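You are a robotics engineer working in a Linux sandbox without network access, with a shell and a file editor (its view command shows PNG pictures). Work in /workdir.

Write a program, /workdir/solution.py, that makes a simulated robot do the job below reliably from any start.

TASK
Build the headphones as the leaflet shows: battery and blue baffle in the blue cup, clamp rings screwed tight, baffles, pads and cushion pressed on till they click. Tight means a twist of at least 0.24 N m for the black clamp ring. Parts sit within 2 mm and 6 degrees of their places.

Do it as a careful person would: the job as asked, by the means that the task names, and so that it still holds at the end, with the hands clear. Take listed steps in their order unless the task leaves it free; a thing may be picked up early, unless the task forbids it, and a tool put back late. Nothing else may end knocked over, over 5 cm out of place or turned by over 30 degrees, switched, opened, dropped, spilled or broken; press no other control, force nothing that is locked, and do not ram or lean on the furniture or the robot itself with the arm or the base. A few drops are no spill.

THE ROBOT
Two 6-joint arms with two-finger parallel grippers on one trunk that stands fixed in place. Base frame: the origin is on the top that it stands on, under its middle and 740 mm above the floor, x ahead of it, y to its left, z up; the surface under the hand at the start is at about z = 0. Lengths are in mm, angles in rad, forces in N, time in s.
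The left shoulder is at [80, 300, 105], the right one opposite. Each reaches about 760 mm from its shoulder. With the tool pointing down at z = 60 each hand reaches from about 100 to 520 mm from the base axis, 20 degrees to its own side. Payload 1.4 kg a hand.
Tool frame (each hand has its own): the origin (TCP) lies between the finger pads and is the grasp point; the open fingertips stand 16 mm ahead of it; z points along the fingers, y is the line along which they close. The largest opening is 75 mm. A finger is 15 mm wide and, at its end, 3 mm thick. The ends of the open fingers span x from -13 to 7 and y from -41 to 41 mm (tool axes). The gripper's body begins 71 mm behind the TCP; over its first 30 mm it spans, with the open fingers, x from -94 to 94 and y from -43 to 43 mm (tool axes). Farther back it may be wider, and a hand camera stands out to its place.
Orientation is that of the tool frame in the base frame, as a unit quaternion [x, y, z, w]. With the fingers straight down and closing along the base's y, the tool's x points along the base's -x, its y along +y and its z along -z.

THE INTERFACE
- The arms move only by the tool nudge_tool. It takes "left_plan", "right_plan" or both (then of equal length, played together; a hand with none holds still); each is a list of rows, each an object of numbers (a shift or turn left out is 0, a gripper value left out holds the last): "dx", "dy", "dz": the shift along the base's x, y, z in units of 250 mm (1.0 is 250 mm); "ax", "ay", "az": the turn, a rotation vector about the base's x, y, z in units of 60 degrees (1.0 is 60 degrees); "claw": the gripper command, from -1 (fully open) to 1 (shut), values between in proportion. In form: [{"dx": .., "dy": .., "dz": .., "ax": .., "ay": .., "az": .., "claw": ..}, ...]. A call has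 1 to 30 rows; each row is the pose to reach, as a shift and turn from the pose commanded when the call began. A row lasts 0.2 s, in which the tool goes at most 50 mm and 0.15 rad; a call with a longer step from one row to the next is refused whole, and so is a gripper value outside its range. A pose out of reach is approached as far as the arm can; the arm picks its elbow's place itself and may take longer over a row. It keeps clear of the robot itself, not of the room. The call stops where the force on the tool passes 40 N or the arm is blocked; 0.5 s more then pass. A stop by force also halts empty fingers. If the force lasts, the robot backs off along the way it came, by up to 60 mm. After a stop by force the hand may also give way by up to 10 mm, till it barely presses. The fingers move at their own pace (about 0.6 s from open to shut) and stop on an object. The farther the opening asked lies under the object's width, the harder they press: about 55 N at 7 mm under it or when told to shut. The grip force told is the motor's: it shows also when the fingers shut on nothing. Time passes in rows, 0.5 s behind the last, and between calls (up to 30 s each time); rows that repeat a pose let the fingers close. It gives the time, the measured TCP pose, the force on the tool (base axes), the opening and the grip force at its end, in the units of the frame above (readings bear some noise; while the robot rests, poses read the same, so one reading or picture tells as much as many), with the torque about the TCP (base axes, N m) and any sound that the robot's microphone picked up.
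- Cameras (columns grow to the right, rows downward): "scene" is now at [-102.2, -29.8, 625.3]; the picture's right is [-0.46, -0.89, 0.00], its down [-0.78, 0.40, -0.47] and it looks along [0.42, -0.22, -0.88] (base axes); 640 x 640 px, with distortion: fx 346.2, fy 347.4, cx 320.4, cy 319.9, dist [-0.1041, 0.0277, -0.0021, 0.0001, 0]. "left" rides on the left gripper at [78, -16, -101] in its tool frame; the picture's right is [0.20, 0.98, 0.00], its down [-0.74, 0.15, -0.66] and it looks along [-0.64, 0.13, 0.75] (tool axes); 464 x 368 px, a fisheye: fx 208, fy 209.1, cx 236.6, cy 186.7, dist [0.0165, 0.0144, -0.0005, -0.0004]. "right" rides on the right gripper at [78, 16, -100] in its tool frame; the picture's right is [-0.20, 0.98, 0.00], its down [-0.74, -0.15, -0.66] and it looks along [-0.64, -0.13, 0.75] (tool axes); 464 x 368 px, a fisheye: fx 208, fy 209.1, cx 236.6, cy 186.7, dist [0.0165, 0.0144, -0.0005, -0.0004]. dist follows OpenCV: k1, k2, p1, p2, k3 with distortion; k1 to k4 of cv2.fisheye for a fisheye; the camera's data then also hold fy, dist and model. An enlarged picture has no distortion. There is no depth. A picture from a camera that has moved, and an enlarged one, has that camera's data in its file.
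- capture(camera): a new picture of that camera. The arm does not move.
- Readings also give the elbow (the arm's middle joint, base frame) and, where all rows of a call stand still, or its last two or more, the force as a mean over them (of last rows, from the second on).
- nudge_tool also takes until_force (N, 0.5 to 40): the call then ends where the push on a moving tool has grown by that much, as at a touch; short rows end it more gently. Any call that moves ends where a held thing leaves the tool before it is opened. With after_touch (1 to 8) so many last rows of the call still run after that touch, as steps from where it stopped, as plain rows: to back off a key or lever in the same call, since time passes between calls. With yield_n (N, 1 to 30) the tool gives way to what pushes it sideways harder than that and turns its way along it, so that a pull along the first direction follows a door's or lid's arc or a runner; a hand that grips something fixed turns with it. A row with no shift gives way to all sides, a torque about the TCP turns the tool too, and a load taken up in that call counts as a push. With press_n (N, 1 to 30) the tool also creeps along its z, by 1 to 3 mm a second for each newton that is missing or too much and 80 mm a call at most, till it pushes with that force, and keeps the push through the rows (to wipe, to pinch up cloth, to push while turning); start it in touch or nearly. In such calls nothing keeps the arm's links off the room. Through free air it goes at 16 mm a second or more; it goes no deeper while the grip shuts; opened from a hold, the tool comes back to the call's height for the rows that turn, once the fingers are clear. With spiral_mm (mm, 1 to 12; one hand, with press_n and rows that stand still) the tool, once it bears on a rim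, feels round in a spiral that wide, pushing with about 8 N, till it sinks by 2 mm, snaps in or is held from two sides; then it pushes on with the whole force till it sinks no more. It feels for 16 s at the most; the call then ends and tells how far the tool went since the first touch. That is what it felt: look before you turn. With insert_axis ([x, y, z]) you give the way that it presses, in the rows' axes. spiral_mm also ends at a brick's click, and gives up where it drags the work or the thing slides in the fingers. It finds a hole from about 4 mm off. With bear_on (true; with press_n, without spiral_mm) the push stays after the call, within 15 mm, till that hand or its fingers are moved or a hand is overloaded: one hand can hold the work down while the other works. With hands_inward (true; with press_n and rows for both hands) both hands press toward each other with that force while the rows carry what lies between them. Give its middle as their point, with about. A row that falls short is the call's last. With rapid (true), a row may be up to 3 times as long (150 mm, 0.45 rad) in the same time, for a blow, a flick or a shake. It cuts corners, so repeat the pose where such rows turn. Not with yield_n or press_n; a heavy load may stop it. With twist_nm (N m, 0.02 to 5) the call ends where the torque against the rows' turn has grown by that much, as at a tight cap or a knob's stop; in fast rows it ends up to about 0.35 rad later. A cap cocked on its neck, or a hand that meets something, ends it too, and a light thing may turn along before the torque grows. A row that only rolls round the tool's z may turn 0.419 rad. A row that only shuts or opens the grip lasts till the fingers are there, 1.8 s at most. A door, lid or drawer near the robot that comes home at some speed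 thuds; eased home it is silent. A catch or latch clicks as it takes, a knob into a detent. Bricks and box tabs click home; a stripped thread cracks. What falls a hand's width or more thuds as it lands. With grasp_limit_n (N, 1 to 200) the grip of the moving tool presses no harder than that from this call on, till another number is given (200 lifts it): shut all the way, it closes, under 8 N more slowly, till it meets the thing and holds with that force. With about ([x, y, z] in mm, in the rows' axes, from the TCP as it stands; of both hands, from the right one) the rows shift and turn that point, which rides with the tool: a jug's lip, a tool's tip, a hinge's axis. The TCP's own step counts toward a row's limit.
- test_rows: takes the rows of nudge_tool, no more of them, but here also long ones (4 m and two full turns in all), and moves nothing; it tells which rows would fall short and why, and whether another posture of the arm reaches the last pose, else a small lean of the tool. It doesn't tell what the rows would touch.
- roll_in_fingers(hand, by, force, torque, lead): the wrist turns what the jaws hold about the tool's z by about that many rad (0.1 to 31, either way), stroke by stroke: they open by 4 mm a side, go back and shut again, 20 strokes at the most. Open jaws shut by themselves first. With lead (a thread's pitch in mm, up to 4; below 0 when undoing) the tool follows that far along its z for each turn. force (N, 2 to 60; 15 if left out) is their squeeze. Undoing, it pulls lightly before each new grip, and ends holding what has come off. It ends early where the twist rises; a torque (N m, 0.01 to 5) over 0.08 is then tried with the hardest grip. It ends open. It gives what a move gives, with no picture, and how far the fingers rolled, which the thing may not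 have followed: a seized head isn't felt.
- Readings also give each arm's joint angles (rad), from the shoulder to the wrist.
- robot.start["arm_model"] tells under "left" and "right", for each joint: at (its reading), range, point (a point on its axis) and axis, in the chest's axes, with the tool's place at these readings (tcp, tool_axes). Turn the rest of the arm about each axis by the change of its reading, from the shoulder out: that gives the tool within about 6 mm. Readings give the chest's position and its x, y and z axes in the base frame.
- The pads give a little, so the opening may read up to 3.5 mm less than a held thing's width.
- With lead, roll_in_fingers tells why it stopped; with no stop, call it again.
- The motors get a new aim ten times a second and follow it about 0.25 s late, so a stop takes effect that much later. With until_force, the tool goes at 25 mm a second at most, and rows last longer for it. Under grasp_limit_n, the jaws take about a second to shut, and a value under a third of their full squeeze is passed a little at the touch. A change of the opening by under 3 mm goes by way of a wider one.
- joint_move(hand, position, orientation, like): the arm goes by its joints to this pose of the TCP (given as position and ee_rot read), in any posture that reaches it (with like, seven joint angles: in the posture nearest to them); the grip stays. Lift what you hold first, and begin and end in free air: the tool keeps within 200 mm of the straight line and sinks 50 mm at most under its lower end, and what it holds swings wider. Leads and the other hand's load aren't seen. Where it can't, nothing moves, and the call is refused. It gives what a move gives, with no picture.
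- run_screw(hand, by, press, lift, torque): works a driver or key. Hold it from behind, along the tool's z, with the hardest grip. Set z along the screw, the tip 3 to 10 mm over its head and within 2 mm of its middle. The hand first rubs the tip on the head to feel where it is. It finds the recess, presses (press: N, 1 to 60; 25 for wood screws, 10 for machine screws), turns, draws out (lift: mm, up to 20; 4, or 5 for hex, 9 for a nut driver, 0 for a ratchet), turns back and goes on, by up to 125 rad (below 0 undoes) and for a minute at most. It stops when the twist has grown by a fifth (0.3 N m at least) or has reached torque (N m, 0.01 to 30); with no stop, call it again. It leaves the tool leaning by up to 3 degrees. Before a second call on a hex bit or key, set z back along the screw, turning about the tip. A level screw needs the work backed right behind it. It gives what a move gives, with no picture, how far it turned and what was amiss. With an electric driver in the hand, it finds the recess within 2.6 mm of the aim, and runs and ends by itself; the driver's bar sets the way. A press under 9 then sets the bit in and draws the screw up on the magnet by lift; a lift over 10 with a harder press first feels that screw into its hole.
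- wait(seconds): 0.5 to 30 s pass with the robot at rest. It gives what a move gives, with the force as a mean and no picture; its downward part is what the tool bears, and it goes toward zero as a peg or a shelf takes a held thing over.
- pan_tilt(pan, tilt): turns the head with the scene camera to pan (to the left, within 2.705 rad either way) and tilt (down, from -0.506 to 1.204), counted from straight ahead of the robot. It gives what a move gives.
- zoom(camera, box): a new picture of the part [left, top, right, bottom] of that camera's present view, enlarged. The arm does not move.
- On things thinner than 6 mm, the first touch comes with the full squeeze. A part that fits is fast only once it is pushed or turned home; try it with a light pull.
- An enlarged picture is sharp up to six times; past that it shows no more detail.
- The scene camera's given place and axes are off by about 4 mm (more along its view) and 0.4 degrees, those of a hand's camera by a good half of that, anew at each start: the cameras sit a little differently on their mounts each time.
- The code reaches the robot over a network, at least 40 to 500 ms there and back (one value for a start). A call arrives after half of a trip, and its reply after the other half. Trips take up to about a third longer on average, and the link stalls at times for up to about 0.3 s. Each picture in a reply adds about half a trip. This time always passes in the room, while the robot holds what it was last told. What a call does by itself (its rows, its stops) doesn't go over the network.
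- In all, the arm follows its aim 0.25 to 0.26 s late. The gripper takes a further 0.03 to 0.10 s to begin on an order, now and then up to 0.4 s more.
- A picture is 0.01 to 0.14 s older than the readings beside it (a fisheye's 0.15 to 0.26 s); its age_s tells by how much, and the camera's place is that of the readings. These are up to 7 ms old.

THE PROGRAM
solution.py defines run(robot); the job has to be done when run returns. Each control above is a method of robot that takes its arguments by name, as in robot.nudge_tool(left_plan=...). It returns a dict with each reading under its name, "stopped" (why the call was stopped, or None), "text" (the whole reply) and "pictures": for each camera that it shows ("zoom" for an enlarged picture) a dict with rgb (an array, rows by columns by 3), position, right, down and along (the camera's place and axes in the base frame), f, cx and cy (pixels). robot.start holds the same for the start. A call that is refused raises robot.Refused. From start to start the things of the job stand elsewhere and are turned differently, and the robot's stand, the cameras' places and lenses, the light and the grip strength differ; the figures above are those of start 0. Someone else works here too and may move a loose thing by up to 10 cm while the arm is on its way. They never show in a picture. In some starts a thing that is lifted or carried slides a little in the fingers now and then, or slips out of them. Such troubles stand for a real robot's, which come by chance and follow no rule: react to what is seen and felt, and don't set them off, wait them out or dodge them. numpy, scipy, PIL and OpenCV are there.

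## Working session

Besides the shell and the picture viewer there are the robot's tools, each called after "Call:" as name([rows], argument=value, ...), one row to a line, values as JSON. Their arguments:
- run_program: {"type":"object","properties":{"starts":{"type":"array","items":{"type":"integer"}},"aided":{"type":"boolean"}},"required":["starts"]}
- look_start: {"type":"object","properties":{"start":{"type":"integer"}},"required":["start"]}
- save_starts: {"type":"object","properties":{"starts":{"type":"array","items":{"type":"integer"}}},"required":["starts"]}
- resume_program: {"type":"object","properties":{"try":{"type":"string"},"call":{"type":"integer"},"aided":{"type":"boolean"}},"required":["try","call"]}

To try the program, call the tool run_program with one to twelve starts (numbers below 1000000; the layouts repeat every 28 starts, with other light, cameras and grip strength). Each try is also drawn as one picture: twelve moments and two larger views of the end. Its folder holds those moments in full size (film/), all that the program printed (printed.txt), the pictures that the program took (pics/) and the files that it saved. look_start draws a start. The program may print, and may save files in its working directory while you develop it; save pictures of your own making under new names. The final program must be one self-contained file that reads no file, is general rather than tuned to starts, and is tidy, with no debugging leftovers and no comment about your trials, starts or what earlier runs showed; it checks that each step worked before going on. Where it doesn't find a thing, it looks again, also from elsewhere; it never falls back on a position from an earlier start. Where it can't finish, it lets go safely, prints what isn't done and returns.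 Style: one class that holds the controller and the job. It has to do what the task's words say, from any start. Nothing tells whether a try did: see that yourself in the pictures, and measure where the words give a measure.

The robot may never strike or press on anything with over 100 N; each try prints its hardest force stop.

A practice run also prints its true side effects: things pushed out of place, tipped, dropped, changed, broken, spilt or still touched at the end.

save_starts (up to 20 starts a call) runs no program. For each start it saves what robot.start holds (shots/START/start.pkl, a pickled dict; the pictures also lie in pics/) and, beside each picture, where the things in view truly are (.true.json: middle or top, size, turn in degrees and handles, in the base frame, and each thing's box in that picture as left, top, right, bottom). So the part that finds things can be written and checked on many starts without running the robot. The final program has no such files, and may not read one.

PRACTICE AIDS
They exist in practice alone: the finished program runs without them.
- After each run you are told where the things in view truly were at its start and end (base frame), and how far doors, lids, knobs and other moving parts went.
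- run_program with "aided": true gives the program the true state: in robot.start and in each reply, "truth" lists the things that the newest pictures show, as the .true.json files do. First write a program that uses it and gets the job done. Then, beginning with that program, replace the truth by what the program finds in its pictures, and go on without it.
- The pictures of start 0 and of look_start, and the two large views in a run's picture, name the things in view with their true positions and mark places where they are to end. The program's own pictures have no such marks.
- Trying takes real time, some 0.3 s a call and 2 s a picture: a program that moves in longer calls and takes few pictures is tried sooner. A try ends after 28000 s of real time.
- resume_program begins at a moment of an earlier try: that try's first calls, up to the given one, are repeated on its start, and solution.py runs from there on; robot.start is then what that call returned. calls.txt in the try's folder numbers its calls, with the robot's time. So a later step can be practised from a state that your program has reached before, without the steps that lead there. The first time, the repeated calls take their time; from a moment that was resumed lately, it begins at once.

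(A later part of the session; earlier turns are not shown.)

```bash
cd /workdir && grep -n skew dev/fake.py; (time timeout 570 dev/fk 0 $(seq 0 27)) 2>&1
```

```text
70:        if os.environ.get('ONLY') or abs(o.skew[1,2])>.1 or o.cost>14 or abs(p)>.5 and stop is None or part.name=='cushion' and o.cost>14: s.notes.append('%s %s c%.0f p%.1f t%.0f%s'%(s.step,o.arm.name[0],o.cost,p,np.degrees(tilt(part.pose)),('' if stop is None else ' STOP')+(' CANT' if abs(o.skew[1,2])>.1 else '')))
                                                    ~~~~~~~^^
                                                    ~~~~~~~^^
                                                    ~~~~~~~^^
                                                    ~~~~~~~^^
                                                    ~~~~~~~^^
                                                    ~~~~~~~^^
                                                    ~~~~~~~^^
                                                    ~~~~~~~^^
                                                    ~~~~~~~^^
                                                    ~~~~~~~^^
                                                    ~~~~~~~^^
                                                    ~~~~~~~^^
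                                                    ~~~~~~~^^
                                                    ~~~~~~~^^
                                                    ~~~~~~~^^
                                                    ~~~~~~~^^
                                                    ~~~~~~~^^
                                                    ~~~~~~~^^
                                                    ~~~~~~~^^
                                                    ~~~~~~~^^
                                                    ~~~~~~~^^
                                                    ~~~~~~~^^
                                                    ~~~~~~~^^
                                                    ~~~~~~~^^
                                                    ~~~~~~~^^
                                                    ~~~~~~~^^
                                                    ~~~~~~~^^
                                                    ~~~~~~~^^
                                 ^^^^^^^^
                                 ^^^^^^^^
                                 ^^^^^^^^
                                 ^^^^^^^^
                                 ^^^^^^^^
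                                 ^^^^^^^^
                                 ^^^^^^^^
                                 ^^^^^^^^
                                 ^^^^^^^^
                                 ^^^^^^^^
                                 ^^^^^^^^
                                 ^^^^^^^^
                                 ^^^^^^^^
                                 ^^^^^^^^
                                 ^^^^^^^^
                                 ^^^^^^^^
                                 ^^^^^^^^
                                 ^^^^^^^^
                                 ^^^^^^^^
                                 ^^^^^^^^
                                 ^^^^^^^^
                                 ^^^^^^^^
                                 ^^^^^^^^
                                 ^^^^^^^^
                                 ^^^^^^^^
                                 ^^^^^^^^
                                 ^^^^^^^^
                                 ^^^^^^^^
                ~~~~~~^^^^
                ~~~~~~^^^^
                ~~~~~~^^^^
                ~~~~~~^^^^
                ~~~~~~^^^^
                ~~~~~~^^^^
                ~~~~~~^^^^
                ~~~~~~^^^^
                ~~~~~~^^^^
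                ~~~~~~^^^^
                ~~~~~~^^^^
                ~~~~~~^^^^
                ~~~~~~^^^^
                ~~~~~~^^^^
                ~~~~~~^^^^
                ~~~~~~^^^^
                ~~~~~~^^^^
                ~~~~~~^^^^
                ~~~~~~^^^^
                ~~~~~~^^^^
                ~~~~~~^^^^
                ~~~~~~^^^^
                ~~~~~~^^^^
                ~~~~~~^^^^
                ~~~~~~^^^^
                ~~~~~~^^^^
                ~~~~~~^^^^
                ~~~~~~^^^^
           ~~~~~~~~~~~~~~~^^^^^^^^
           ~~~~~~~~~~~~~~~^^^^^^^^
           ~~~~~~~~~~~~~~~^^^^^^^^
           ~~~~~~~~~~~~~~~^^^^^^^^
           ~~~~~~~~~~~~~~~^^^^^^^^
           ~~~~~~~~~~~~~~~^^^^^^^^
           ~~~~~~~~~~~~~~~^^^^^^^^
           ~~~~~~~~~~~~~~~^^^^^^^^
           ~~~~~~~~~~~~~~~^^^^^^^^
           ~~~~~~~~~~~~~~~^^^^^^^^
           ~~~~~~~~~~~~~~~^^^^^^^^
           ~~~~~~~~~~~~~~~^^^^^^^^
           ~~~~~~~~~~~~~~~^^^^^^^^
           ~~~~~~~~~~~~~~~^^^^^^^^
           ~~~~~~~~~~~~~~~^^^^^^^^
           ~~~~~~~~~~~~~~~^^^^^^^^
           ~~~~~~~~~~~~~~~^^^^^^^^
           ~~~~~~~~~~~~~~~^^^^^^^^
           ~~~~~~~~~~~~~~~^^^^^^^^
           ~~~~~~~~~~~~~~~^^^^^^^^
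           ~~~~~~~~~~~~~~~^^^^^^^^
           ~~~~~~~~~~~~~~~^^^^^^^^
           ~~~~~~~~~~~~~~~^^^^^^^^
           ~~~~~~~~~~~~~~~^^^^^^^^
           ~~~~~~~~~~~~~~~^^^^^^^^
           ~~~~~~~~~~~~~~~^^^^^^^^
           ~~~~~~~~~~~~~~~^^^^^^^^
           ~~~~~~~~~~~~~~~^^^^^^^^
    finding = self.attempt(self.assemble, name, place)
    finding = self.attempt(self.assemble, name, place)
    finding = self.attempt(self.assemble, name, place)
    finding = self.attempt(self.assemble, name, place)
    finding = self.attempt(self.assemble, name, place)
    finding = self.attempt(self.assemble, name, place)
    finding = self.attempt(self.assemble, name, place)
    finding = self.attempt(self.assemble, name, place)
    finding = self.attempt(self.assemble, name, place)
    finding = self.attempt(self.assemble, name, place)
    finding = self.attempt(self.assemble, name, place)
    finding = self.attempt(self.assemble, name, place)
    finding = self.attempt(self.assemble, name, place)
    finding = self.attempt(self.assemble, name, place)
    finding = self.attempt(self.assemble, name, place)
    finding = self.attempt(self.assemble, name, place)
    finding = self.attempt(self.assemble, name, place)
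    finding = self.attempt(self.assemble, name, place)
    finding = self.attempt(self.assemble, name, place)
    finding = self.attempt(self.assemble, name, place)
    finding = self.attempt(self.assemble, name, place)
    finding = self.attempt(self.assemble, name, place)
    finding = self.attempt(self.assemble, name, place)
    finding = self.attempt(self.assemble, name, place)
    finding = self.attempt(self.assemble, name, place)
    finding = self.attempt(self.assemble, name, place)
    finding = self.attempt(self.assemble, name, place)
    finding = self.attempt(self.assemble, name, place)
    return action(*arguments)
    return action(*arguments)
    return action(*arguments)
    return action(*arguments)
    return action(*arguments)
    return action(*arguments)
    return action(*arguments)
    return action(*arguments)
    return action(*arguments)
    return action(*arguments)
    return action(*arguments)
    return action(*arguments)
    return action(*arguments)
    return action(*arguments)
    return action(*arguments)
    return action(*arguments)
    return action(*arguments)
    return action(*arguments)
    return action(*arguments)
    return action(*arguments)
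    return action(*arguments)
    return action(*arguments)
    return action(*arguments)
    return action(*arguments)
    return action(*arguments)
    return action(*arguments)
    return action(*arguments)
    return action(*arguments)
    return f'seated within {norm(part.off[:3]):.1f} mm and {np.degrees(norm(part.off[3:])):.0f} degrees'
    return f'seated within {norm(part.off[:3]):.1f} mm and {np.degrees(norm(part.off[3:])):.0f} degrees'
    return f'seated within {norm(part.off[:3]):.1f} mm and {np.degrees(norm(part.off[3:])):.0f} degrees'
    return f'seated within {norm(part.off[:3]):.1f} mm and {np.degrees(norm(part.off[3:])):.0f} degrees'
    return f'seated within {norm(part.off[:3]):.1f} mm and {np.degrees(norm(part.off[3:])):.0f} degrees'
    return f'seated within {norm(part.off[:3]):.1f} mm and {np.degrees(norm(part.off[3:])):.0f} degrees'
    return f'seated within {norm(part.off[:3]):.1f} mm and {np.degrees(norm(part.off[3:])):.0f} degrees'
    return f'seated within {norm(part.off[:3]):.1f} mm and {np.degrees(norm(part.off[3:])):.0f} degrees'
    return f'seated within {norm(part.off[:3]):.1f} mm and {np.degrees(norm(part.off[3:])):.0f} degrees'
    return f'seated within {norm(part.off[:3]):.1f} mm and {np.degrees(norm(part.off[3:])):.0f} degrees'
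    return f'seated within {norm(part.off[:3]):.1f} mm and {np.degrees(norm(part.off[3:])):.0f} degrees'
    return f'seated within {norm(part.off[:3]):.1f} mm and {np.degrees(norm(part.off[3:])):.0f} degrees'
    return f'seated within {norm(part.off[:3]):.1f} mm and {np.degrees(norm(part.off[3:])):.0f} degrees'
    return f'seated within {norm(part.off[:3]):.1f} mm and {np.degrees(norm(part.off[3:])):.0f} degrees'
    return f'seated within {norm(part.off[:3]):.1f} mm and {np.degrees(norm(part.off[3:])):.0f} degrees'
    return f'seated within {norm(part.off[:3]):.1f} mm and {np.degrees(norm(part.off[3:])):.0f} degrees'
    return f'seated within {norm(part.off[:3]):.1f} mm and {np.degrees(norm(part.off[3:])):.0f} degrees'
    return f'seated within {norm(part.off[:3]):.1f} mm and {np.degrees(norm(part.off[3:])):.0f} degrees'
    return f'seated within {norm(part.off[:3]):.1f} mm and {np.degrees(norm(part.off[3:])):.0f} degrees'
    return f'seated within {norm(part.off[:3]):.1f} mm and {np.degrees(norm(part.off[3:])):.0f} degrees'
    return f'seated within {norm(part.off[:3]):.1f} mm and {np.degrees(norm(part.off[3:])):.0f} degrees'
    return f'seated within {norm(part.off[:3]):.1f} mm and {np.degrees(norm(part.off[3:])):.0f} degrees'
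    return f'seated within {norm(part.off[:3]):.1f} mm and {np.degrees(norm(part.off[3:])):.0f} degrees'
    return f'seated within {norm(part.off[:3]):.1f} mm and {np.degrees(norm(part.off[3:])):.0f} degrees'
    return f'seated within {norm(part.off[:3]):.1f} mm and {np.degrees(norm(part.off[3:])):.0f} degrees'
    return f'seated within {norm(part.off[:3]):.1f} mm and {np.degrees(norm(part.off[3:])):.0f} degrees'
    return f'seated within {norm(part.off[:3]):.1f} mm and {np.degrees(norm(part.off[3:])):.0f} degrees'
    return f'seated within {norm(part.off[:3]):.1f} mm and {np.degrees(norm(part.off[3:])):.0f} degrees'
    return super().attempt(act,*a)
    return super().attempt(act,*a)
    return super().attempt(act,*a)
    return super().attempt(act,*a)
    return super().attempt(act,*a)
    return super().attempt(act,*a)
    return super().attempt(act,*a)
    return super().attempt(act,*a)
    return super().attempt(act,*a)
    return super().attempt(act,*a)
    return super().attempt(act,*a)
    return super().attempt(act,*a)
    return super().attempt(act,*a)
    return super().attempt(act,*a)
    return super().attempt(act,*a)
    return super().attempt(act,*a)
    return super().attempt(act,*a)
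    return super().attempt(act,*a)
    return super().attempt(act,*a)
    return super().attempt(act,*a)
    return super().attempt(act,*a)
    return super().attempt(act,*a)
    return super().attempt(act,*a)
    return super().attempt(act,*a)
    return super().attempt(act,*a)
    return super().attempt(act,*a)
    return super().attempt(act,*a)
    return super().attempt(act,*a)
    self.do_steps()
    self.do_steps()
    self.do_steps()
    self.do_steps()
    self.do_steps()
    self.do_steps()
    self.do_steps()
    self.do_steps()
    self.do_steps()
    self.do_steps()
    self.do_steps()
    self.do_steps()
    self.do_steps()
    self.do_steps()
    self.do_steps()
    self.do_steps()
    self.do_steps()
    self.do_steps()
    self.do_steps()
    self.do_steps()
    self.do_steps()
    self.do_steps()
    self.do_steps()
    self.do_steps()
    self.do_steps()
    self.do_steps()
    self.do_steps()
    self.do_steps()
    try: return action(*a)
    try: return action(*a)
    try: return action(*a)
    try: return action(*a)
    try: return action(*a)
    try: return action(*a)
    try: return action(*a)
    try: return action(*a)
    try: return action(*a)
    try: return action(*a)
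    try: return action(*a)
    try: return action(*a)
    try: return action(*a)
    try: return action(*a)
    try: return action(*a)
    try: return action(*a)
    try: return action(*a)
    try: return action(*a)
    try: return action(*a)
    try: return action(*a)
    try: return action(*a)
    try: return action(*a)
    try: return action(*a)
    try: return action(*a)
    try: return action(*a)
    try: return action(*a)
    try: return action(*a)
    try: return action(*a)
    with contextlib.redirect_stdout(io.StringIO()): b.build()
    with contextlib.redirect_stdout(io.StringIO()): b.build()
    with contextlib.redirect_stdout(io.StringIO()): b.build()
    with contextlib.redirect_stdout(io.StringIO()): b.build()
    with contextlib.redirect_stdout(io.StringIO()): b.build()
    with contextlib.redirect_stdout(io.StringIO()): b.build()
    with contextlib.redirect_stdout(io.StringIO()): b.build()
    with contextlib.redirect_stdout(io.StringIO()): b.build()
    with contextlib.redirect_stdout(io.StringIO()): b.build()
    with contextlib.redirect_stdout(io.StringIO()): b.build()
    with contextlib.redirect_stdout(io.StringIO()): b.build()
    with contextlib.redirect_stdout(io.StringIO()): b.build()
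    with contextlib.redirect_stdout(io.StringIO()): b.build()
    with contextlib.redirect_stdout(io.StringIO()): b.build()
    with contextlib.redirect_stdout(io.StringIO()): b.build()
    with contextlib.redirect_stdout(io.StringIO()): b.build()
    with contextlib.redirect_stdout(io.StringIO()): b.build()
    with contextlib.redirect_stdout(io.StringIO()): b.build()
    with contextlib.redirect_stdout(io.StringIO()): b.build()
    with contextlib.redirect_stdout(io.StringIO()): b.build()
    with contextlib.redirect_stdout(io.StringIO()): b.build()
    with contextlib.redirect_stdout(io.StringIO()): b.build()
    with contextlib.redirect_stdout(io.StringIO()): b.build()
    with contextlib.redirect_stdout(io.StringIO()): b.build()
    with contextlib.redirect_stdout(io.StringIO()): b.build()
    with contextlib.redirect_stdout(io.StringIO()): b.build()
    with contextlib.redirect_stdout(io.StringIO()): b.build()
    with contextlib.redirect_stdout(io.StringIO()): b.build()
    ~~~~~~~~~~~~~^^
    ~~~~~~~~~~~~~^^
    ~~~~~~~~~~~~~^^
    ~~~~~~~~~~~~~^^
    ~~~~~~~~~~~~~^^
    ~~~~~~~~~~~~~^^
    ~~~~~~~~~~~~~^^
    ~~~~~~~~~~~~~^^
    ~~~~~~~~~~~~~^^
    ~~~~~~~~~~~~~^^
    ~~~~~~~~~~~~~^^
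    ~~~~~~~~~~~~~^^
    ~~~~~~~~~~~~~^^
    ~~~~~~~~~~~~~^^
    ~~~~~~~~~~~~~^^
    ~~~~~~~~~~~~~^^
    ~~~~~~~~~~~~~^^
    ~~~~~~~~~~~~~^^
    ~~~~~~~~~~~~~^^
    ~~~~~~~~~~~~~^^
    ~~~~~~~~~~~~~^^
    ~~~~~~~~~~~~~^^
    ~~~~~~~~~~~~~^^
    ~~~~~~~~~~~~~^^
    ~~~~~~~~~~~~~^^
    ~~~~~~~~~~~~~^^
    ~~~~~~~~~~~~~^^
    ~~~~~~~~~~~~~^^
  File "/workdir/dev/fake.py", line 75, in act
  File "/workdir/dev/fake.py", line 75, in act
  File "/workdir/dev/fake.py", line 75, in act
  File "/workdir/dev/fake.py", line 75, in act
  File "/workdir/dev/fake.py", line 75, in act
  File "/workdir/dev/fake.py", line 75, in act
  File "/workdir/dev/fake.py", line 75, in act
  File "/workdir/dev/fake.py", line 75, in act
  File "/workdir/dev/fake.py", line 75, in act
  File "/workdir/dev/fake.py", line 75, in act
  File "/workdir/dev/fake.py", line 75, in act
  File "/workdir/dev/fake.py", line 75, in act
  File "/workdir/dev/fake.py", line 75, in act
  File "/workdir/dev/fake.py", line 75, in act
  File "/workdir/dev/fake.py", line 75, in act
  File "/workdir/dev/fake.py", line 75, in act
  File "/workdir/dev/fake.py", line 75, in act
  File "/workdir/dev/fake.py", line 75, in act
  File "/workdir/dev/fake.py", line 75, in act
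  File "/workdir/dev/fake.py", line 75, in act
  File "/workdir/dev/fake.py", line 75, in act
  File "/workdir/dev/fake.py", line 75, in act
  File "/workdir/dev/fake.py", line 75, in act
  File "/workdir/dev/fake.py", line 75, in act
  File "/workdir/dev/fake.py", line 75, in act
  File "/workdir/dev/fake.py", line 75, in act
  File "/workdir/dev/fake.py", line 75, in act
  File "/workdir/dev/fake.py", line 75, in act
  File "/workdir/dev/fake.py", line 79, in attempt
  File "/workdir/dev/fake.py", line 79, in attempt
  File "/workdir/dev/fake.py", line 79, in attempt
  File "/workdir/dev/fake.py", line 79, in attempt
  File "/workdir/dev/fake.py", line 79, in attempt
  File "/workdir/dev/fake.py", line 79, in attempt
  File "/workdir/dev/fake.py", line 79, in attempt
  File "/workdir/dev/fake.py", line 79, in attempt
  File "/workdir/dev/fake.py", line 79, in attempt
  File "/workdir/dev/fake.py", line 79, in attempt
  File "/workdir/dev/fake.py", line 79, in attempt
  File "/workdir/dev/fake.py", line 79, in attempt
  File "/workdir/dev/fake.py", line 79, in attempt
  File "/workdir/dev/fake.py", line 79, in attempt
  File "/workdir/dev/fake.py", line 79, in attempt
  File "/workdir/dev/fake.py", line 79, in attempt
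  File "/workdir/dev/fake.py", line 79, in attempt
  File "/workdir/dev/fake.py", line 79, in attempt
  File "/workdir/dev/fake.py", line 79, in attempt
  File "/workdir/dev/fake.py", line 79, in attempt
  File "/workdir/dev/fake.py", line 79, in attempt
  File "/workdir/dev/fake.py", line 79, in attempt
  File "/workdir/dev/fake.py", line 79, in attempt
  File "/workdir/dev/fake.py", line 79, in attempt
  File "/workdir/dev/fake.py", line 79, in attempt
  File "/workdir/dev/fake.py", line 79, in attempt
  File "/workdir/dev/fake.py", line 79, in attempt
  File "/workdir/dev/fake.py", line 79, in attempt
  File "/workdir/dev/fake.py", line 86, in <module>
  File "/workdir/dev/fake.py", line 86, in <module>
  File "/workdir/dev/fake.py", line 86, in <module>
  File "/workdir/dev/fake.py", line 86, in <module>
  File "/workdir/dev/fake.py", line 86, in <module>
  File "/workdir/dev/fake.py", line 86, in <module>
  File "/workdir/dev/fake.py", line 86, in <module>
  File "/workdir/dev/fake.py", line 86, in <module>
  File "/workdir/dev/fake.py", line 86, in <module>
  File "/workdir/dev/fake.py", line 86, in <module>
  File "/workdir/dev/fake.py", line 86, in <module>
  File "/workdir/dev/fake.py", line 86, in <module>
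  File "/workdir/dev/fake.py", line 86, in <module>
  File "/workdir/dev/fake.py", line 86, in <module>
  File "/workdir/dev/fake.py", line 86, in <module>
  File "/workdir/dev/fake.py", line 86, in <module>
  File "/workdir/dev/fake.py", line 86, in <module>
  File "/workdir/dev/fake.py", line 86, in <module>
  File "/workdir/dev/fake.py", line 86, in <module>
  File "/workdir/dev/fake.py", line 86, in <module>
  File "/workdir/dev/fake.py", line 86, in <module>
  File "/workdir/dev/fake.py", line 86, in <module>
  File "/workdir/dev/fake.py", line 86, in <module>
  File "/workdir/dev/fake.py", line 86, in <module>
  File "/workdir/dev/fake.py", line 86, in <module>
  File "/workdir/dev/fake.py", line 86, in <module>
  File "/workdir/dev/fake.py", line 86, in <module>
  File "/workdir/dev/fake.py", line 86, in <module>
  File "SRC", line 1664, in assemble
  File "SRC", line 1664, in assemble
  File "SRC", line 1664, in assemble
  File "SRC", line 1664, in assemble
  File "SRC", line 1664, in assemble
  File "SRC", line 1664, in assemble
  File "SRC", line 1664, in assemble
  File "SRC", line 1664, in assemble
  File "SRC", line 1664, in assemble
  File "SRC", line 1664, in assemble
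  File "SRC", line 1664, in assemble
  File "SRC", line 1664, in assemble
  File "SRC", line 1664, in assemble
  File "SRC", line 1664, in assemble
  File "SRC", line 1664, in assemble
  File "SRC", line 1664, in assemble
  File "SRC", line 1664, in assemble
  File "SRC", line 1664, in assemble
  File "SRC", line 1664, in assemble
  File "SRC", line 1664, in assemble
  File "SRC", line 1664, in assemble
  File "SRC", line 1664, in assemble
  File "SRC", line 1664, in assemble
  File "SRC", line 1664, in assemble
  File "SRC", line 1664, in assemble
  File "SRC", line 1664, in assemble
  File "SRC", line 1664, in assemble
  File "SRC", line 1664, in assemble
  File "SRC", line 1749, in attempt
  File "SRC", line 1749, in attempt
  File "SRC", line 1749, in attempt
  File "SRC", line 1749, in attempt
  File "SRC", line 1749, in attempt
  File "SRC", line 1749, in attempt
  File "SRC", line 1749, in attempt
  File "SRC", line 1749, in attempt
  File "SRC", line 1749, in attempt
  File "SRC", line 1749, in attempt
  File "SRC", line 1749, in attempt
  File "SRC", line 1749, in attempt
  File "SRC", line 1749, in attempt
  File "SRC", line 1749, in attempt
  File "SRC", line 1749, in attempt
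  File "SRC", line 1749, in attempt
  File "SRC", line 1749, in attempt
  File "SRC", line 1749, in attempt
  File "SRC", line 1749, in attempt
  File "SRC", line 1749, in attempt
  File "SRC", line 1749, in attempt
  File "SRC", line 1749, in attempt
  File "SRC", line 1749, in attempt
  File "SRC", line 1749, in attempt
  File "SRC", line 1749, in attempt
  File "SRC", line 1749, in attempt
  File "SRC", line 1749, in attempt
  File "SRC", line 1749, in attempt
  File "SRC", line 1779, in do_steps
  File "SRC", line 1779, in do_steps
  File "SRC", line 1779, in do_steps
  File "SRC", line 1779, in do_steps
  File "SRC", line 1779, in do_steps
  File "SRC", line 1779, in do_steps
  File "SRC", line 1779, in do_steps
  File "SRC", line 1779, in do_steps
  File "SRC", line 1779, in do_steps
  File "SRC", line 1779, in do_steps
  File "SRC", line 1779, in do_steps
  File "SRC", line 1779, in do_steps
  File "SRC", line 1779, in do_steps
  File "SRC", line 1779, in do_steps
  File "SRC", line 1779, in do_steps
  File "SRC", line 1779, in do_steps
  File "SRC", line 1779, in do_steps
  File "SRC", line 1779, in do_steps
  File "SRC", line 1779, in do_steps
  File "SRC", line 1779, in do_steps
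  File "SRC", line 1779, in do_steps
  File "SRC", line 1779, in do_steps
  File "SRC", line 1779, in do_steps
  File "SRC", line 1779, in do_steps
  File "SRC", line 1779, in do_steps
  File "SRC", line 1779, in do_steps
  File "SRC", line 1779, in do_steps
  File "SRC", line 1779, in do_steps
  File "SRC", line 1786, in build
  File "SRC", line 1786, in build
  File "SRC", line 1786, in build
  File "SRC", line 1786, in build
  File "SRC", line 1786, in build
  File "SRC", line 1786, in build
  File "SRC", line 1786, in build
  File "SRC", line 1786, in build
  File "SRC", line 1786, in build
  File "SRC", line 1786, in build
  File "SRC", line 1786, in build
  File "SRC", line 1786, in build
  File "SRC", line 1786, in build
  File "SRC", line 1786, in build
  File "SRC", line 1786, in build
  File "SRC", line 1786, in build
  File "SRC", line 1786, in build
  File "SRC", line 1786, in build
  File "SRC", line 1786, in build
  File "SRC", line 1786, in build
  File "SRC", line 1786, in build
  File "SRC", line 1786, in build
  File "SRC", line 1786, in build
  File "SRC", line 1786, in build
  File "SRC", line 1786, in build
  File "SRC", line 1786, in build
  File "SRC", line 1786, in build
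  File "SRC", line 1786, in build
AttributeError: 'types.SimpleNamespace' object has no attribute 'off'
AttributeError: 'types.SimpleNamespace' object has no attribute 'off'
AttributeError: 'types.SimpleNamespace' object has no attribute 'off'
AttributeError: 'types.SimpleNamespace' object has no attribute 'off'
AttributeError: 'types.SimpleNamespace' object has no attribute 'off'
AttributeError: 'types.SimpleNamespace' object has no attribute 'off'
AttributeError: 'types.SimpleNamespace' object has no attribute 'off'
AttributeError: 'types.SimpleNamespace' object has no attribute 'off'
AttributeError: 'types.SimpleNamespace' object has no attribute 'off'
AttributeError: 'types.SimpleNamespace' object has no attribute 'off'
AttributeError: 'types.SimpleNamespace' object has no attribute 'off'
AttributeError: 'types.SimpleNamespace' object has no attribute 'off'
AttributeError: 'types.SimpleNamespace' object has no attribute 'off'
AttributeError: 'types.SimpleNamespace' object has no attribute 'off'
AttributeError: 'types.SimpleNamespace' object has no attribute 'off'
AttributeError: 'types.SimpleNamespace' object has no attribute 'off'
AttributeError: 'types.SimpleNamespace' object has no attribute 'off'
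AttributeError: 'types.SimpleNamespace' object has no attribute 'off'
AttributeError: 'types.SimpleNamespace' object has no attribute 'off'
AttributeError: 'types.SimpleNamespace' object has no attribute 'off'
AttributeError: 'types.SimpleNamespace' object has no attribute 'off'
AttributeError: 'types.SimpleNamespace' object has no attribute 'off'
AttributeError: 'types.SimpleNamespace' object has no attribute 'off'
AttributeError: 'types.SimpleNamespace' object has no attribute 'off'
AttributeError: 'types.SimpleNamespace' object has no attribute 'off'
AttributeError: 'types.SimpleNamespace' object has no attribute 'off'
AttributeError: 'types.SimpleNamespace' object has no attribute 'off'
AttributeError: 'types.SimpleNamespace' object has no attribute 'off'
Traceback (most recent call last):
Traceback (most recent call last):
Traceback (most recent call last):
Traceback (most recent call last):
Traceback (most recent call last):
Traceback (most recent call last):
Traceback (most recent call last):
Traceback (most recent call last):
Traceback (most recent call last):
Traceback (most recent call last):
Traceback (most recent call last):
Traceback (most recent call last):
Traceback (most recent call last):
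Traceback (most recent call last):
Traceback (most recent call last):
Traceback (most recent call last):
Traceback (most recent call last):
Traceback (most recent call last):
Traceback (most recent call last):
Traceback (most recent call last):
Traceback (most recent call last):
Traceback (most recent call last):
Traceback (most recent call last):
Traceback (most recent call last):
Traceback (most recent call last):
Traceback (most recent call last):
Traceback (most recent call last):
Traceback (most recent call last):

real	0m34.444s
user	1m3.218s
sys	0m2.669s
```

```bash
cd /workdir && cat src/60_plan.py
```

```text
    # ------------------------------------------------------------ planning

    def fixed(self):
        """Shapes and poses of the board's fixtures and of the frame with what it holds."""
        things = [(FIXTURES, self.board)] + [(self.models[place], self.place_pose(place)) for place in PLACES]
        return things + [(POCKET, self.place_pose(place)) for place in TINT]

    def obstacles(self, but=None):
        return self.fixed() + [(part.kind.model, part.pose) for part in self.loose if part is not but]

    def clearance(self, points, but=None):
        """Least distances of sets of points from the table and the board, and from the things on them."""
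        ground = np.minimum(points[..., 2], distances(GROUND, carry(inv(self.board), points))[0]).min(-1)
        gaps = np.full(points.shape[:-1], 20.)
        low = points[..., 2] < 100
        for model, T in self.obstacles(but):
            local = carry(inv(T), points[low])
            near = norm(local[:, :2], axis=1) < model.reach + 20
            gap = np.full(len(local), 20.)
            gap[near] = distances(model, local[near]).min(0)
            gaps[low] = np.minimum(gaps[low], gap)
        return ground, gaps.min(-1)

    def posts(self, but=None):
        """Rows of x, y, top and radius of upright cylinders round everything that stands on the board or the table."""
        posts = [np.c_[carry(T, model.cylinders[:, [0, 1, 3]]), model.cylinders[:, 2]] for model, T in self.fixed()]
        for part in self.loose:
            if part is not but:
                points, at = carry(part.pose, part.kind.skin), middle(part)[:2]
                posts.append([*at, points[:, 2].max(), norm(points[:, :2] - at, axis=1).max()])
        return np.vstack(posts)

    def lack(self, points, but=None, margin=12):
        """How much higher points would have to be to pass over everything."""
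        posts, points = self.posts(but), points[points[..., 2] < 110]
        over = norm(points[:, None, :2] - posts[:, :2], axis=-1) < posts[:, 3] + margin
        return np.max(np.maximum((over * posts[:, 2]).max(1), BOARD_TOP + 4) + margin - points[:, 2], initial=-99)

    def leeway(self, arm, q, opening):
        """How much room an arm has at joint angles: its hand to the leaflet and the sides of the room; and the least
        of the other gaps: of its links to those, of its hand to the robot, and to the other arm at its home."""
        links, other = skeleton(arm.chain, q), self.arms[arm.side > 0]
        tool = self.tool(arm, q)
        of_hand, of_links = (np.min([distances(model, carry(inv(T), points)).min(0).min(-1) for model, T in
                                     ((ROOM, self.board), (LEAFLET, self.leaflet))], 0)
                             for points in (carry(tool, hand_points(opening)), links))
        whole = np.concatenate([carry(tool, HAND_BODY), links], -2)
        gaps = [of_links - 45, nearest(whole, self.body(other, other.home)) - 45, self.own_gap(arm, q, opening) + 7,
                self.own_gap(arm, q + self.error[arm.span][:6], opening) + 15]
        return np.array([of_hand, np.min(gaps, 0)])

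    def own_gap(self, arm, q, opening):
        """The gap between a hand and the trunk or the two lowest links of its arm, less what the robot keeps."""
        balls = (HAND_BALLS[:, :3] + np.outer(HAND_BALLS[:, 4], [0, 1 - opening / 75, 0])) * [1, -arm.side, 1]
        balls = carry(forward(arm.chain, q), balls)
        to_links = norm(balls[..., None, :] - skeleton(arm.chain, q)[..., None, :12, :], axis=-1).min(-1) - 37
        return (np.minimum(distances(TRUNK, balls).min(0), to_links) - HAND_BALLS[:, 3]).min(-1)

    def body(self, arm, q):
        """Points on an arm and its hand."""
        return np.vstack([skeleton(arm.chain, q), carry(self.tool(arm, q), HAND_BODY)])

    def strain(self, arm, poses, opening, but=None, snug=0, rise=RISE):
        """How awkward tool poses are to take, coming from rise mm higher.  From HOPELESS on, they won't do.
        snug is by how much the hand may come nearer to things than usual."""
        q, room = self.joints(arm, poses)
        raised, room_above = self.joints(arm, backed_off(poses, rise), q)
        room = np.minimum(room, room_above + .025)
        cost = np.full(room.shape, np.inf)
        ok = (room > .045 - .0075 * snug) & ~self.is_shunned(arm, poses)
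        if ok.any():
            poses, q, room = poses[ok], q[ok], room[ok]
            ground, gap = self.clearance(carry(poses, hand_points(opening)), but)
            leeway = self.leeway(arm, np.array([q, raised[ok]]), opening).min((0, 1))
            out = norm(poses[:, :2, 3] - arm.chain.base, axis=-1)
            hits = np.max([.5 - ground, 1.2 - gap, (8 - leeway) / 2], 0) - snug
            terms = [(6 - gap) / (4 if snug else 2), (60 - leeway) / 25, (20 - leeway) / 6, (.25 - room) / .15,
                     (.11 - room) / .03, (out - 380) / 80, tilt(poses @ pose(turn=(pi, 0, 0))) / .4, abs(q[:, 5]) / 2.5,
                     (.2 - gap) * 3]
            cost[ok] = np.square(np.maximum(terms, 0)).sum(0) + (hits > 0) * (HOPELESS + 10 * hits)
        return cost

    def is_shunned(self, arm, poses):
        gaps = [norm(change(T, poses) * LEVER, axis=-1) for other, T in self.shunned if other is arm]
        return np.min(gaps, 0) < 10 if gaps else np.zeros(poses.shape[:-2], bool)

    def grips(self, kind, start, but, extreme=False):
        """For each arm and grip that can take a part at start: the tool's poses on it, and how awkward each is, with
        the fingers open or shut.  In extreme grips they stand askew; the part then follows them as they shut."""
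        pitches, found = np.arange(-12, 13) / 10 if extreme else np.arange(-4, 5) / 5, []
        turns = symmetries(kind, 1 + extreme)
        for arm, (grip, width), (cant, swivel, aside) in product(self.arms, kind.grips, SKEWS[:None if extreme else 1]):
            if tilt(start @ grip) < 1.1 and not (swivel and kind.symmetry == ROUND):
                opening = min(width + 10 + 2 * abs(aside) + 10 * abs(swivel), 75)
                holds, takes = (np.array([turns @ grip_pose(grip @ yaw(angle), pitch) for pitch in pitches])
                                for angle in (0, swivel))
                takes = takes @ pose(TIP + [0, np.sign(aside) * (opening - width - 10) / 2, 0], (cant, 0, 0))
                takes = takes @ pose(-TIP)
                costs = self.strain(arm, start @ takes, opening, but)
                ok = costs < HOPELESS
                costs[ok] = np.maximum(costs[ok], self.strain(arm, start @ takes[ok], width + 3, but, .7))
                costs += 30 * abs(cant) + 15 * abs(swivel) + abs(aside) / 4
                ok = costs.min(1) < HOPELESS
                if ok.any():
                    found.append(Record(arm=arm, grip=grip, width=width, opening=opening, start=start, holds=holds[ok],
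                                        takes=takes[ok], costs=costs[ok], pitches=pitches[ok]))
        return found

    def options(self, grips, goal, but):
        """The ways in which some grips can set their part down at goal, best first.  Pitching the hand toward its
        camera spoils the view."""
        found = []
        for way in grips:
            if tilt(goal @ way.grip) < 1.15:
                places = self.strain(way.arm, goal @ way.holds, way.width + 3, but, .7).min(1)
                costs = way.costs + (places + (way.pitches.clip(0) / .25) ** 2)[:, None]
                ok = costs < HOPELESS
                found += [Record(arm=way.arm, hold=take, skew=inv(hold) @ take, width=way.width, opening=way.opening,
                                 rise=RISE, pose=way.start @ take, pick=pick, cost=cost)
                          for hold, take, pick, cost in zip(way.holds[ok], way.takes[ok], way.costs[ok], costs[ok])]
        return sorted(found, key=lambda option: option.cost)

    def rest(self, kind, T):
        """A pose raised or lowered until the part lies on the board or the table, or at its height in a cup."""
        points = carry(T, kind.skin)
        over = distances(GROUND, carry(inv(self.board), points) * [1, 1, 0] - [0, 0, 6]) < 0
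        ground = (over * (BOARD_TOP + GROUND.cylinders[:, 3:])).max(0)
        seat = kind.seat[2, 3] * (self.place_at(carry(T, kind.middle)) in TINT)
        return pose((0, 0, seat + (ground - points[:, 2]).max())) @ T

    def free_spots(self, part):
        """Points of the board with room for a part and the fingers round it, the nearest to the part first."""
        spots = carry(self.board, np.array([(x, y, 0) for x in range(-120, 120, 20) for y in range(-340, 341, 20)]))
        posts = self.posts(part)
        room = (norm(spots[:, None, :2] - posts[:, :2], axis=-1) - posts[:, 3]).min(1)
        spots = spots[room > min(part.kind.radius + 22, np.sort(room)[-12])]
        return spots[norm(spots - part.pose[:3, 3], axis=1).argsort()]

    def stopover(self, part, goal):
        """The best pose on the board to which one grip can bring a part, for another to take it on toward its goal:
        one in which it rights itself by a step; failing that, just as it lies now."""
        kind, found = part.kind, [Record(cost=np.inf, pose=None, options=[])]
        spots = self.free_spots(part)
        spots = spots[np.linspace(0, len(spots) - 1, 14).astype(int)]
        lean = nearest_lean(kind, part.pose)[0]
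        righted = pose(turn=(0, kind.leans[lean], 0))
        fallen = pose(turn=(0, nearest_lean(kind, righted)[0], 0))
        for extreme, (before, after) in product((False, True), ((righted, fallen), (part.pose, part.pose))):
            grips = self.grips(kind, part.pose, part, extreme)
            angles = np.arange(1 if kind.symmetry == ROUND and before is righted else 8) * pi / 4
            for spot, angle in product(spots, angles):
                T, lying = (self.rest(kind, pose(spot) @ yaw(angle) @ pose(-carry(turn, kind.middle)) @ turn)
                            for turn in (before, after))
                first = [] if self.is_shunned(None, T) else self.options(grips, pose((0, 0, 1.5)) @ T, part)
                again = self.grips(kind, lying, part) if first else []
                costs = [option.cost for option in self.options(again, goal, part)]
                costs += [30 + way.costs.min() for way in again if lean]
                if costs:
                    cost = first[0].cost + min(costs) + norm(spot - part.pose[:3, 3]) / 300
                    found.append(Record(cost=cost, pose=T, options=first))
            if len(found) > 1:
                break
        return min(found, key=lambda stop: stop.cost)

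    def ways(self, part, goal):
        """The grips to take on a part, best first, and the stopover that they lead to (None: they lead to its goal).
        A part that lies askew or awkwardly is rather laid flat in a handy spot first, for a surer grip."""
        options = self.options(self.grips(part.kind, part.pose, part), goal, part)
        askew = nearest_lean(part.kind, part.pose)[1] > .15
        cost = options[0].cost + 10 * askew if options else np.inf
        if cost > 7:
            stop = self.stopover(part, goal)
            if stop.cost + 3 < cost:
                return stop.options, stop.pose
        return options, None

    def route(self, arm, goal, pull, aside, roll):
        """Joint path up, across over everything and down to the joint angles goal.  Its middle is drawn toward the
        arm's base by pull mm and away from its side of the room by aside mm; the hand's ends swing by roll mm."""
        ends = np.array([arm.q, goal])
        body = hand_points(max(arm.opening, 40))
        if arm.part:
            body = np.vstack([body, carry(arm.held, arm.part.kind.skin[::len(arm.part.kind.skin) // 80 + 1])])
        tips = self.tool(arm, ends)
        tops, raised_tips = ends, tips.copy()
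        for _ in range(2):
            between = self.tool(arm, np.linspace(*tops, 20))
            length = norm(change(between[:-1], between[1:]) * LEVER * [1, 1, 1, 2, 2, 2], axis=1).sum()
            shares = np.linspace(0, 1, int((length + 2 * norm([pull, aside, 2 * roll])) / 28) + 2)
            shares = (shares + (1 - np.cos(shares * pi)) / 2)[:, None] / 2
            across = tops[0] + shares * (tops[1] - tops[0]) + np.sin(shares * pi) * [0, 0, 0, 0, 0, roll] / LEVER
            level = self.tool(arm, across)
            detour = pull * unit(level[:, :2, 3] - arm.chain.base) + [0, aside * arm.side]
            level[:, :2, 3] -= detour * np.sin(shares * pi)
            level[:, 2, 3] = tips[:, 2, 3].min()
            height = level[0, 2, 3] + self.lack(carry(level, body), arm.part)
            raised_tips[:, 2, 3] = np.maximum(tips[:, 2, 3], height)
            level[:, 2, 3] = raised_tips[0, 2, 3] + shares[:, 0] * np.diff(raised_tips[:, 2, 3])
            across, room = self.joints(arm, level, across)
            if room.min() < -.3:
                return None
            across = np.clip(across, *(arm.chain.limits + [.02, -.02]).T)
            tops = across[[0, -1]]
        up, down = (np.linspace(a, b, 2 + int(rise / 20))[1:] for a, b, rise in
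                    zip((arm.q, tops[1]), (tops[0], goal), (raised_tips - tips)[:, 2, 3]))
        return np.vstack([up, across[1:], down])

    def routes(self, arm, goal):
        """Joint paths to the joint angles goal: those as roomy as their ends, then those with a narrow passage."""
        narrow = []
        for path in (self.route(arm, goal, *detour) for detour in DETOURS):
            if path is not None:
                hand, rest = self.leeway(arm, path, arm.opening)
                if hand.min() > min(26, hand[0], hand[-1]) - 6:
                    if rest.min() > min(26, *rest[:3], *rest[-3:]) - 6:
                        yield path
                    elif rest.min() > 8:
                        narrow.append(Record(path=path, room=rest.min()))
        yield from (route.path for route in sorted(narrow, key=lambda route: -route.room))

    def objection(self, arm, path):
        """What the robot says against following a joint path, if anything."""
        poses = forward(arm.chain, led(arm.q, arm.lead, path)[0])
        text = self.call('test_rows', **{arm.name + '_plan': self.rows(arm, poses)})['text']
        return text if 'fall short' in text else ''

    def plan(self, arm, T, then):
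        """A joint path to a tool pose, from which the pose then is in reach, or None if there is no clear one."""
        goal, room = self.joints(arm, T)
        last = [goal, self.joints(arm, then, goal)[0]]
        for _, path in zip(range(8 * (room > 0)), self.routes(arm, goal)):
            objection = self.objection(arm, np.vstack([path[:-1:len(path) // 20 + 1], last]))
            if not objection:
                return path
            if 'no clear posture' in objection:
                break
        return None

    def travel(self, choices):
        """Goes over the first of some choices (of an arm, a pose for it and its fingers' opening) to which there is a
        way, as far above it as that choice's rise, and returns it."""
        for _, choice in zip(range(25), (choice for choice in choices if not self.is_shunned(choice.arm, choice.pose))):
            arm = choice.arm
            self.park(self.arms[arm.side > 0])
            if not arm.part and abs(arm.opening - choice.opening) > 3:
                self.jaws(arm, choice.opening)
            path = self.plan(arm, backed_off(choice.pose, choice.rise), choice.pose)
            self.shunned.append((arm, choice.pose))
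            if path is not None:
                self.follow(arm, path)
                self.shunned.pop()
                return choice
        raise Setback('no way for the arm to get there')

    def ranked(self, arm, poses, costs, rise=0):
        return [Record(arm=arm, pose=poses[k], cost=costs[k], rise=rise, opening=75)
                for k in costs.argsort() if costs[k] < HOPELESS]

    def make_homes(self):
        """Chooses where each arm waits: as far out to its side as the room allows."""
        for arm in self.arms:
            angle = arm.side * np.arcsin(np.clip(arm.side * self.board[1, 3] + 130, -30, 230) / 230)
            T = pose((*arm.chain.base, 110), (0, 0, angle)) @ pose((230, 0, 0)) @ grip_pose(np.eye(4), 0)
            arm.home = self.joints(arm, T)[0]

    def park(self, arm):
        T = self.tool(arm, arm.home)
        if norm(change(self.tool(arm), T) * LEVER) > 30:
            path = self.plan(arm, T, T)
            if path is None:
                raise Setback(f'no way back for the {arm.name} arm')
            self.follow(arm, path)

    def hover(self, arms, point, distances=(65,), roll=0.):
        """Brings one of some arms to where its camera sees a point well, its wrist rolled by about roll."""
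        poses = np.array([pose(point) @ yaw(k * pi / 8) @ grip_pose(np.eye(4), pitch) @ pose((0, 0, -distance))
                          for distance in distances for pitch in np.arange(-3, 4) / 4 for k in range(16)])
        choices = []
        for arm in arms:
            costs = self.strain(arm, pose((0, 0, -20)) @ poses, 75, rise=20)
            costs += norm(poses[:, :3, 3] - point, axis=1) / 40
            costs += np.square((self.joints(arm, poses)[0][:, 5] - roll) / (.4 if roll else 2))
            choices += self.ranked(arm, poses, costs)
        return self.travel(sorted(choices, key=lambda choice: choice.cost)).arm
```

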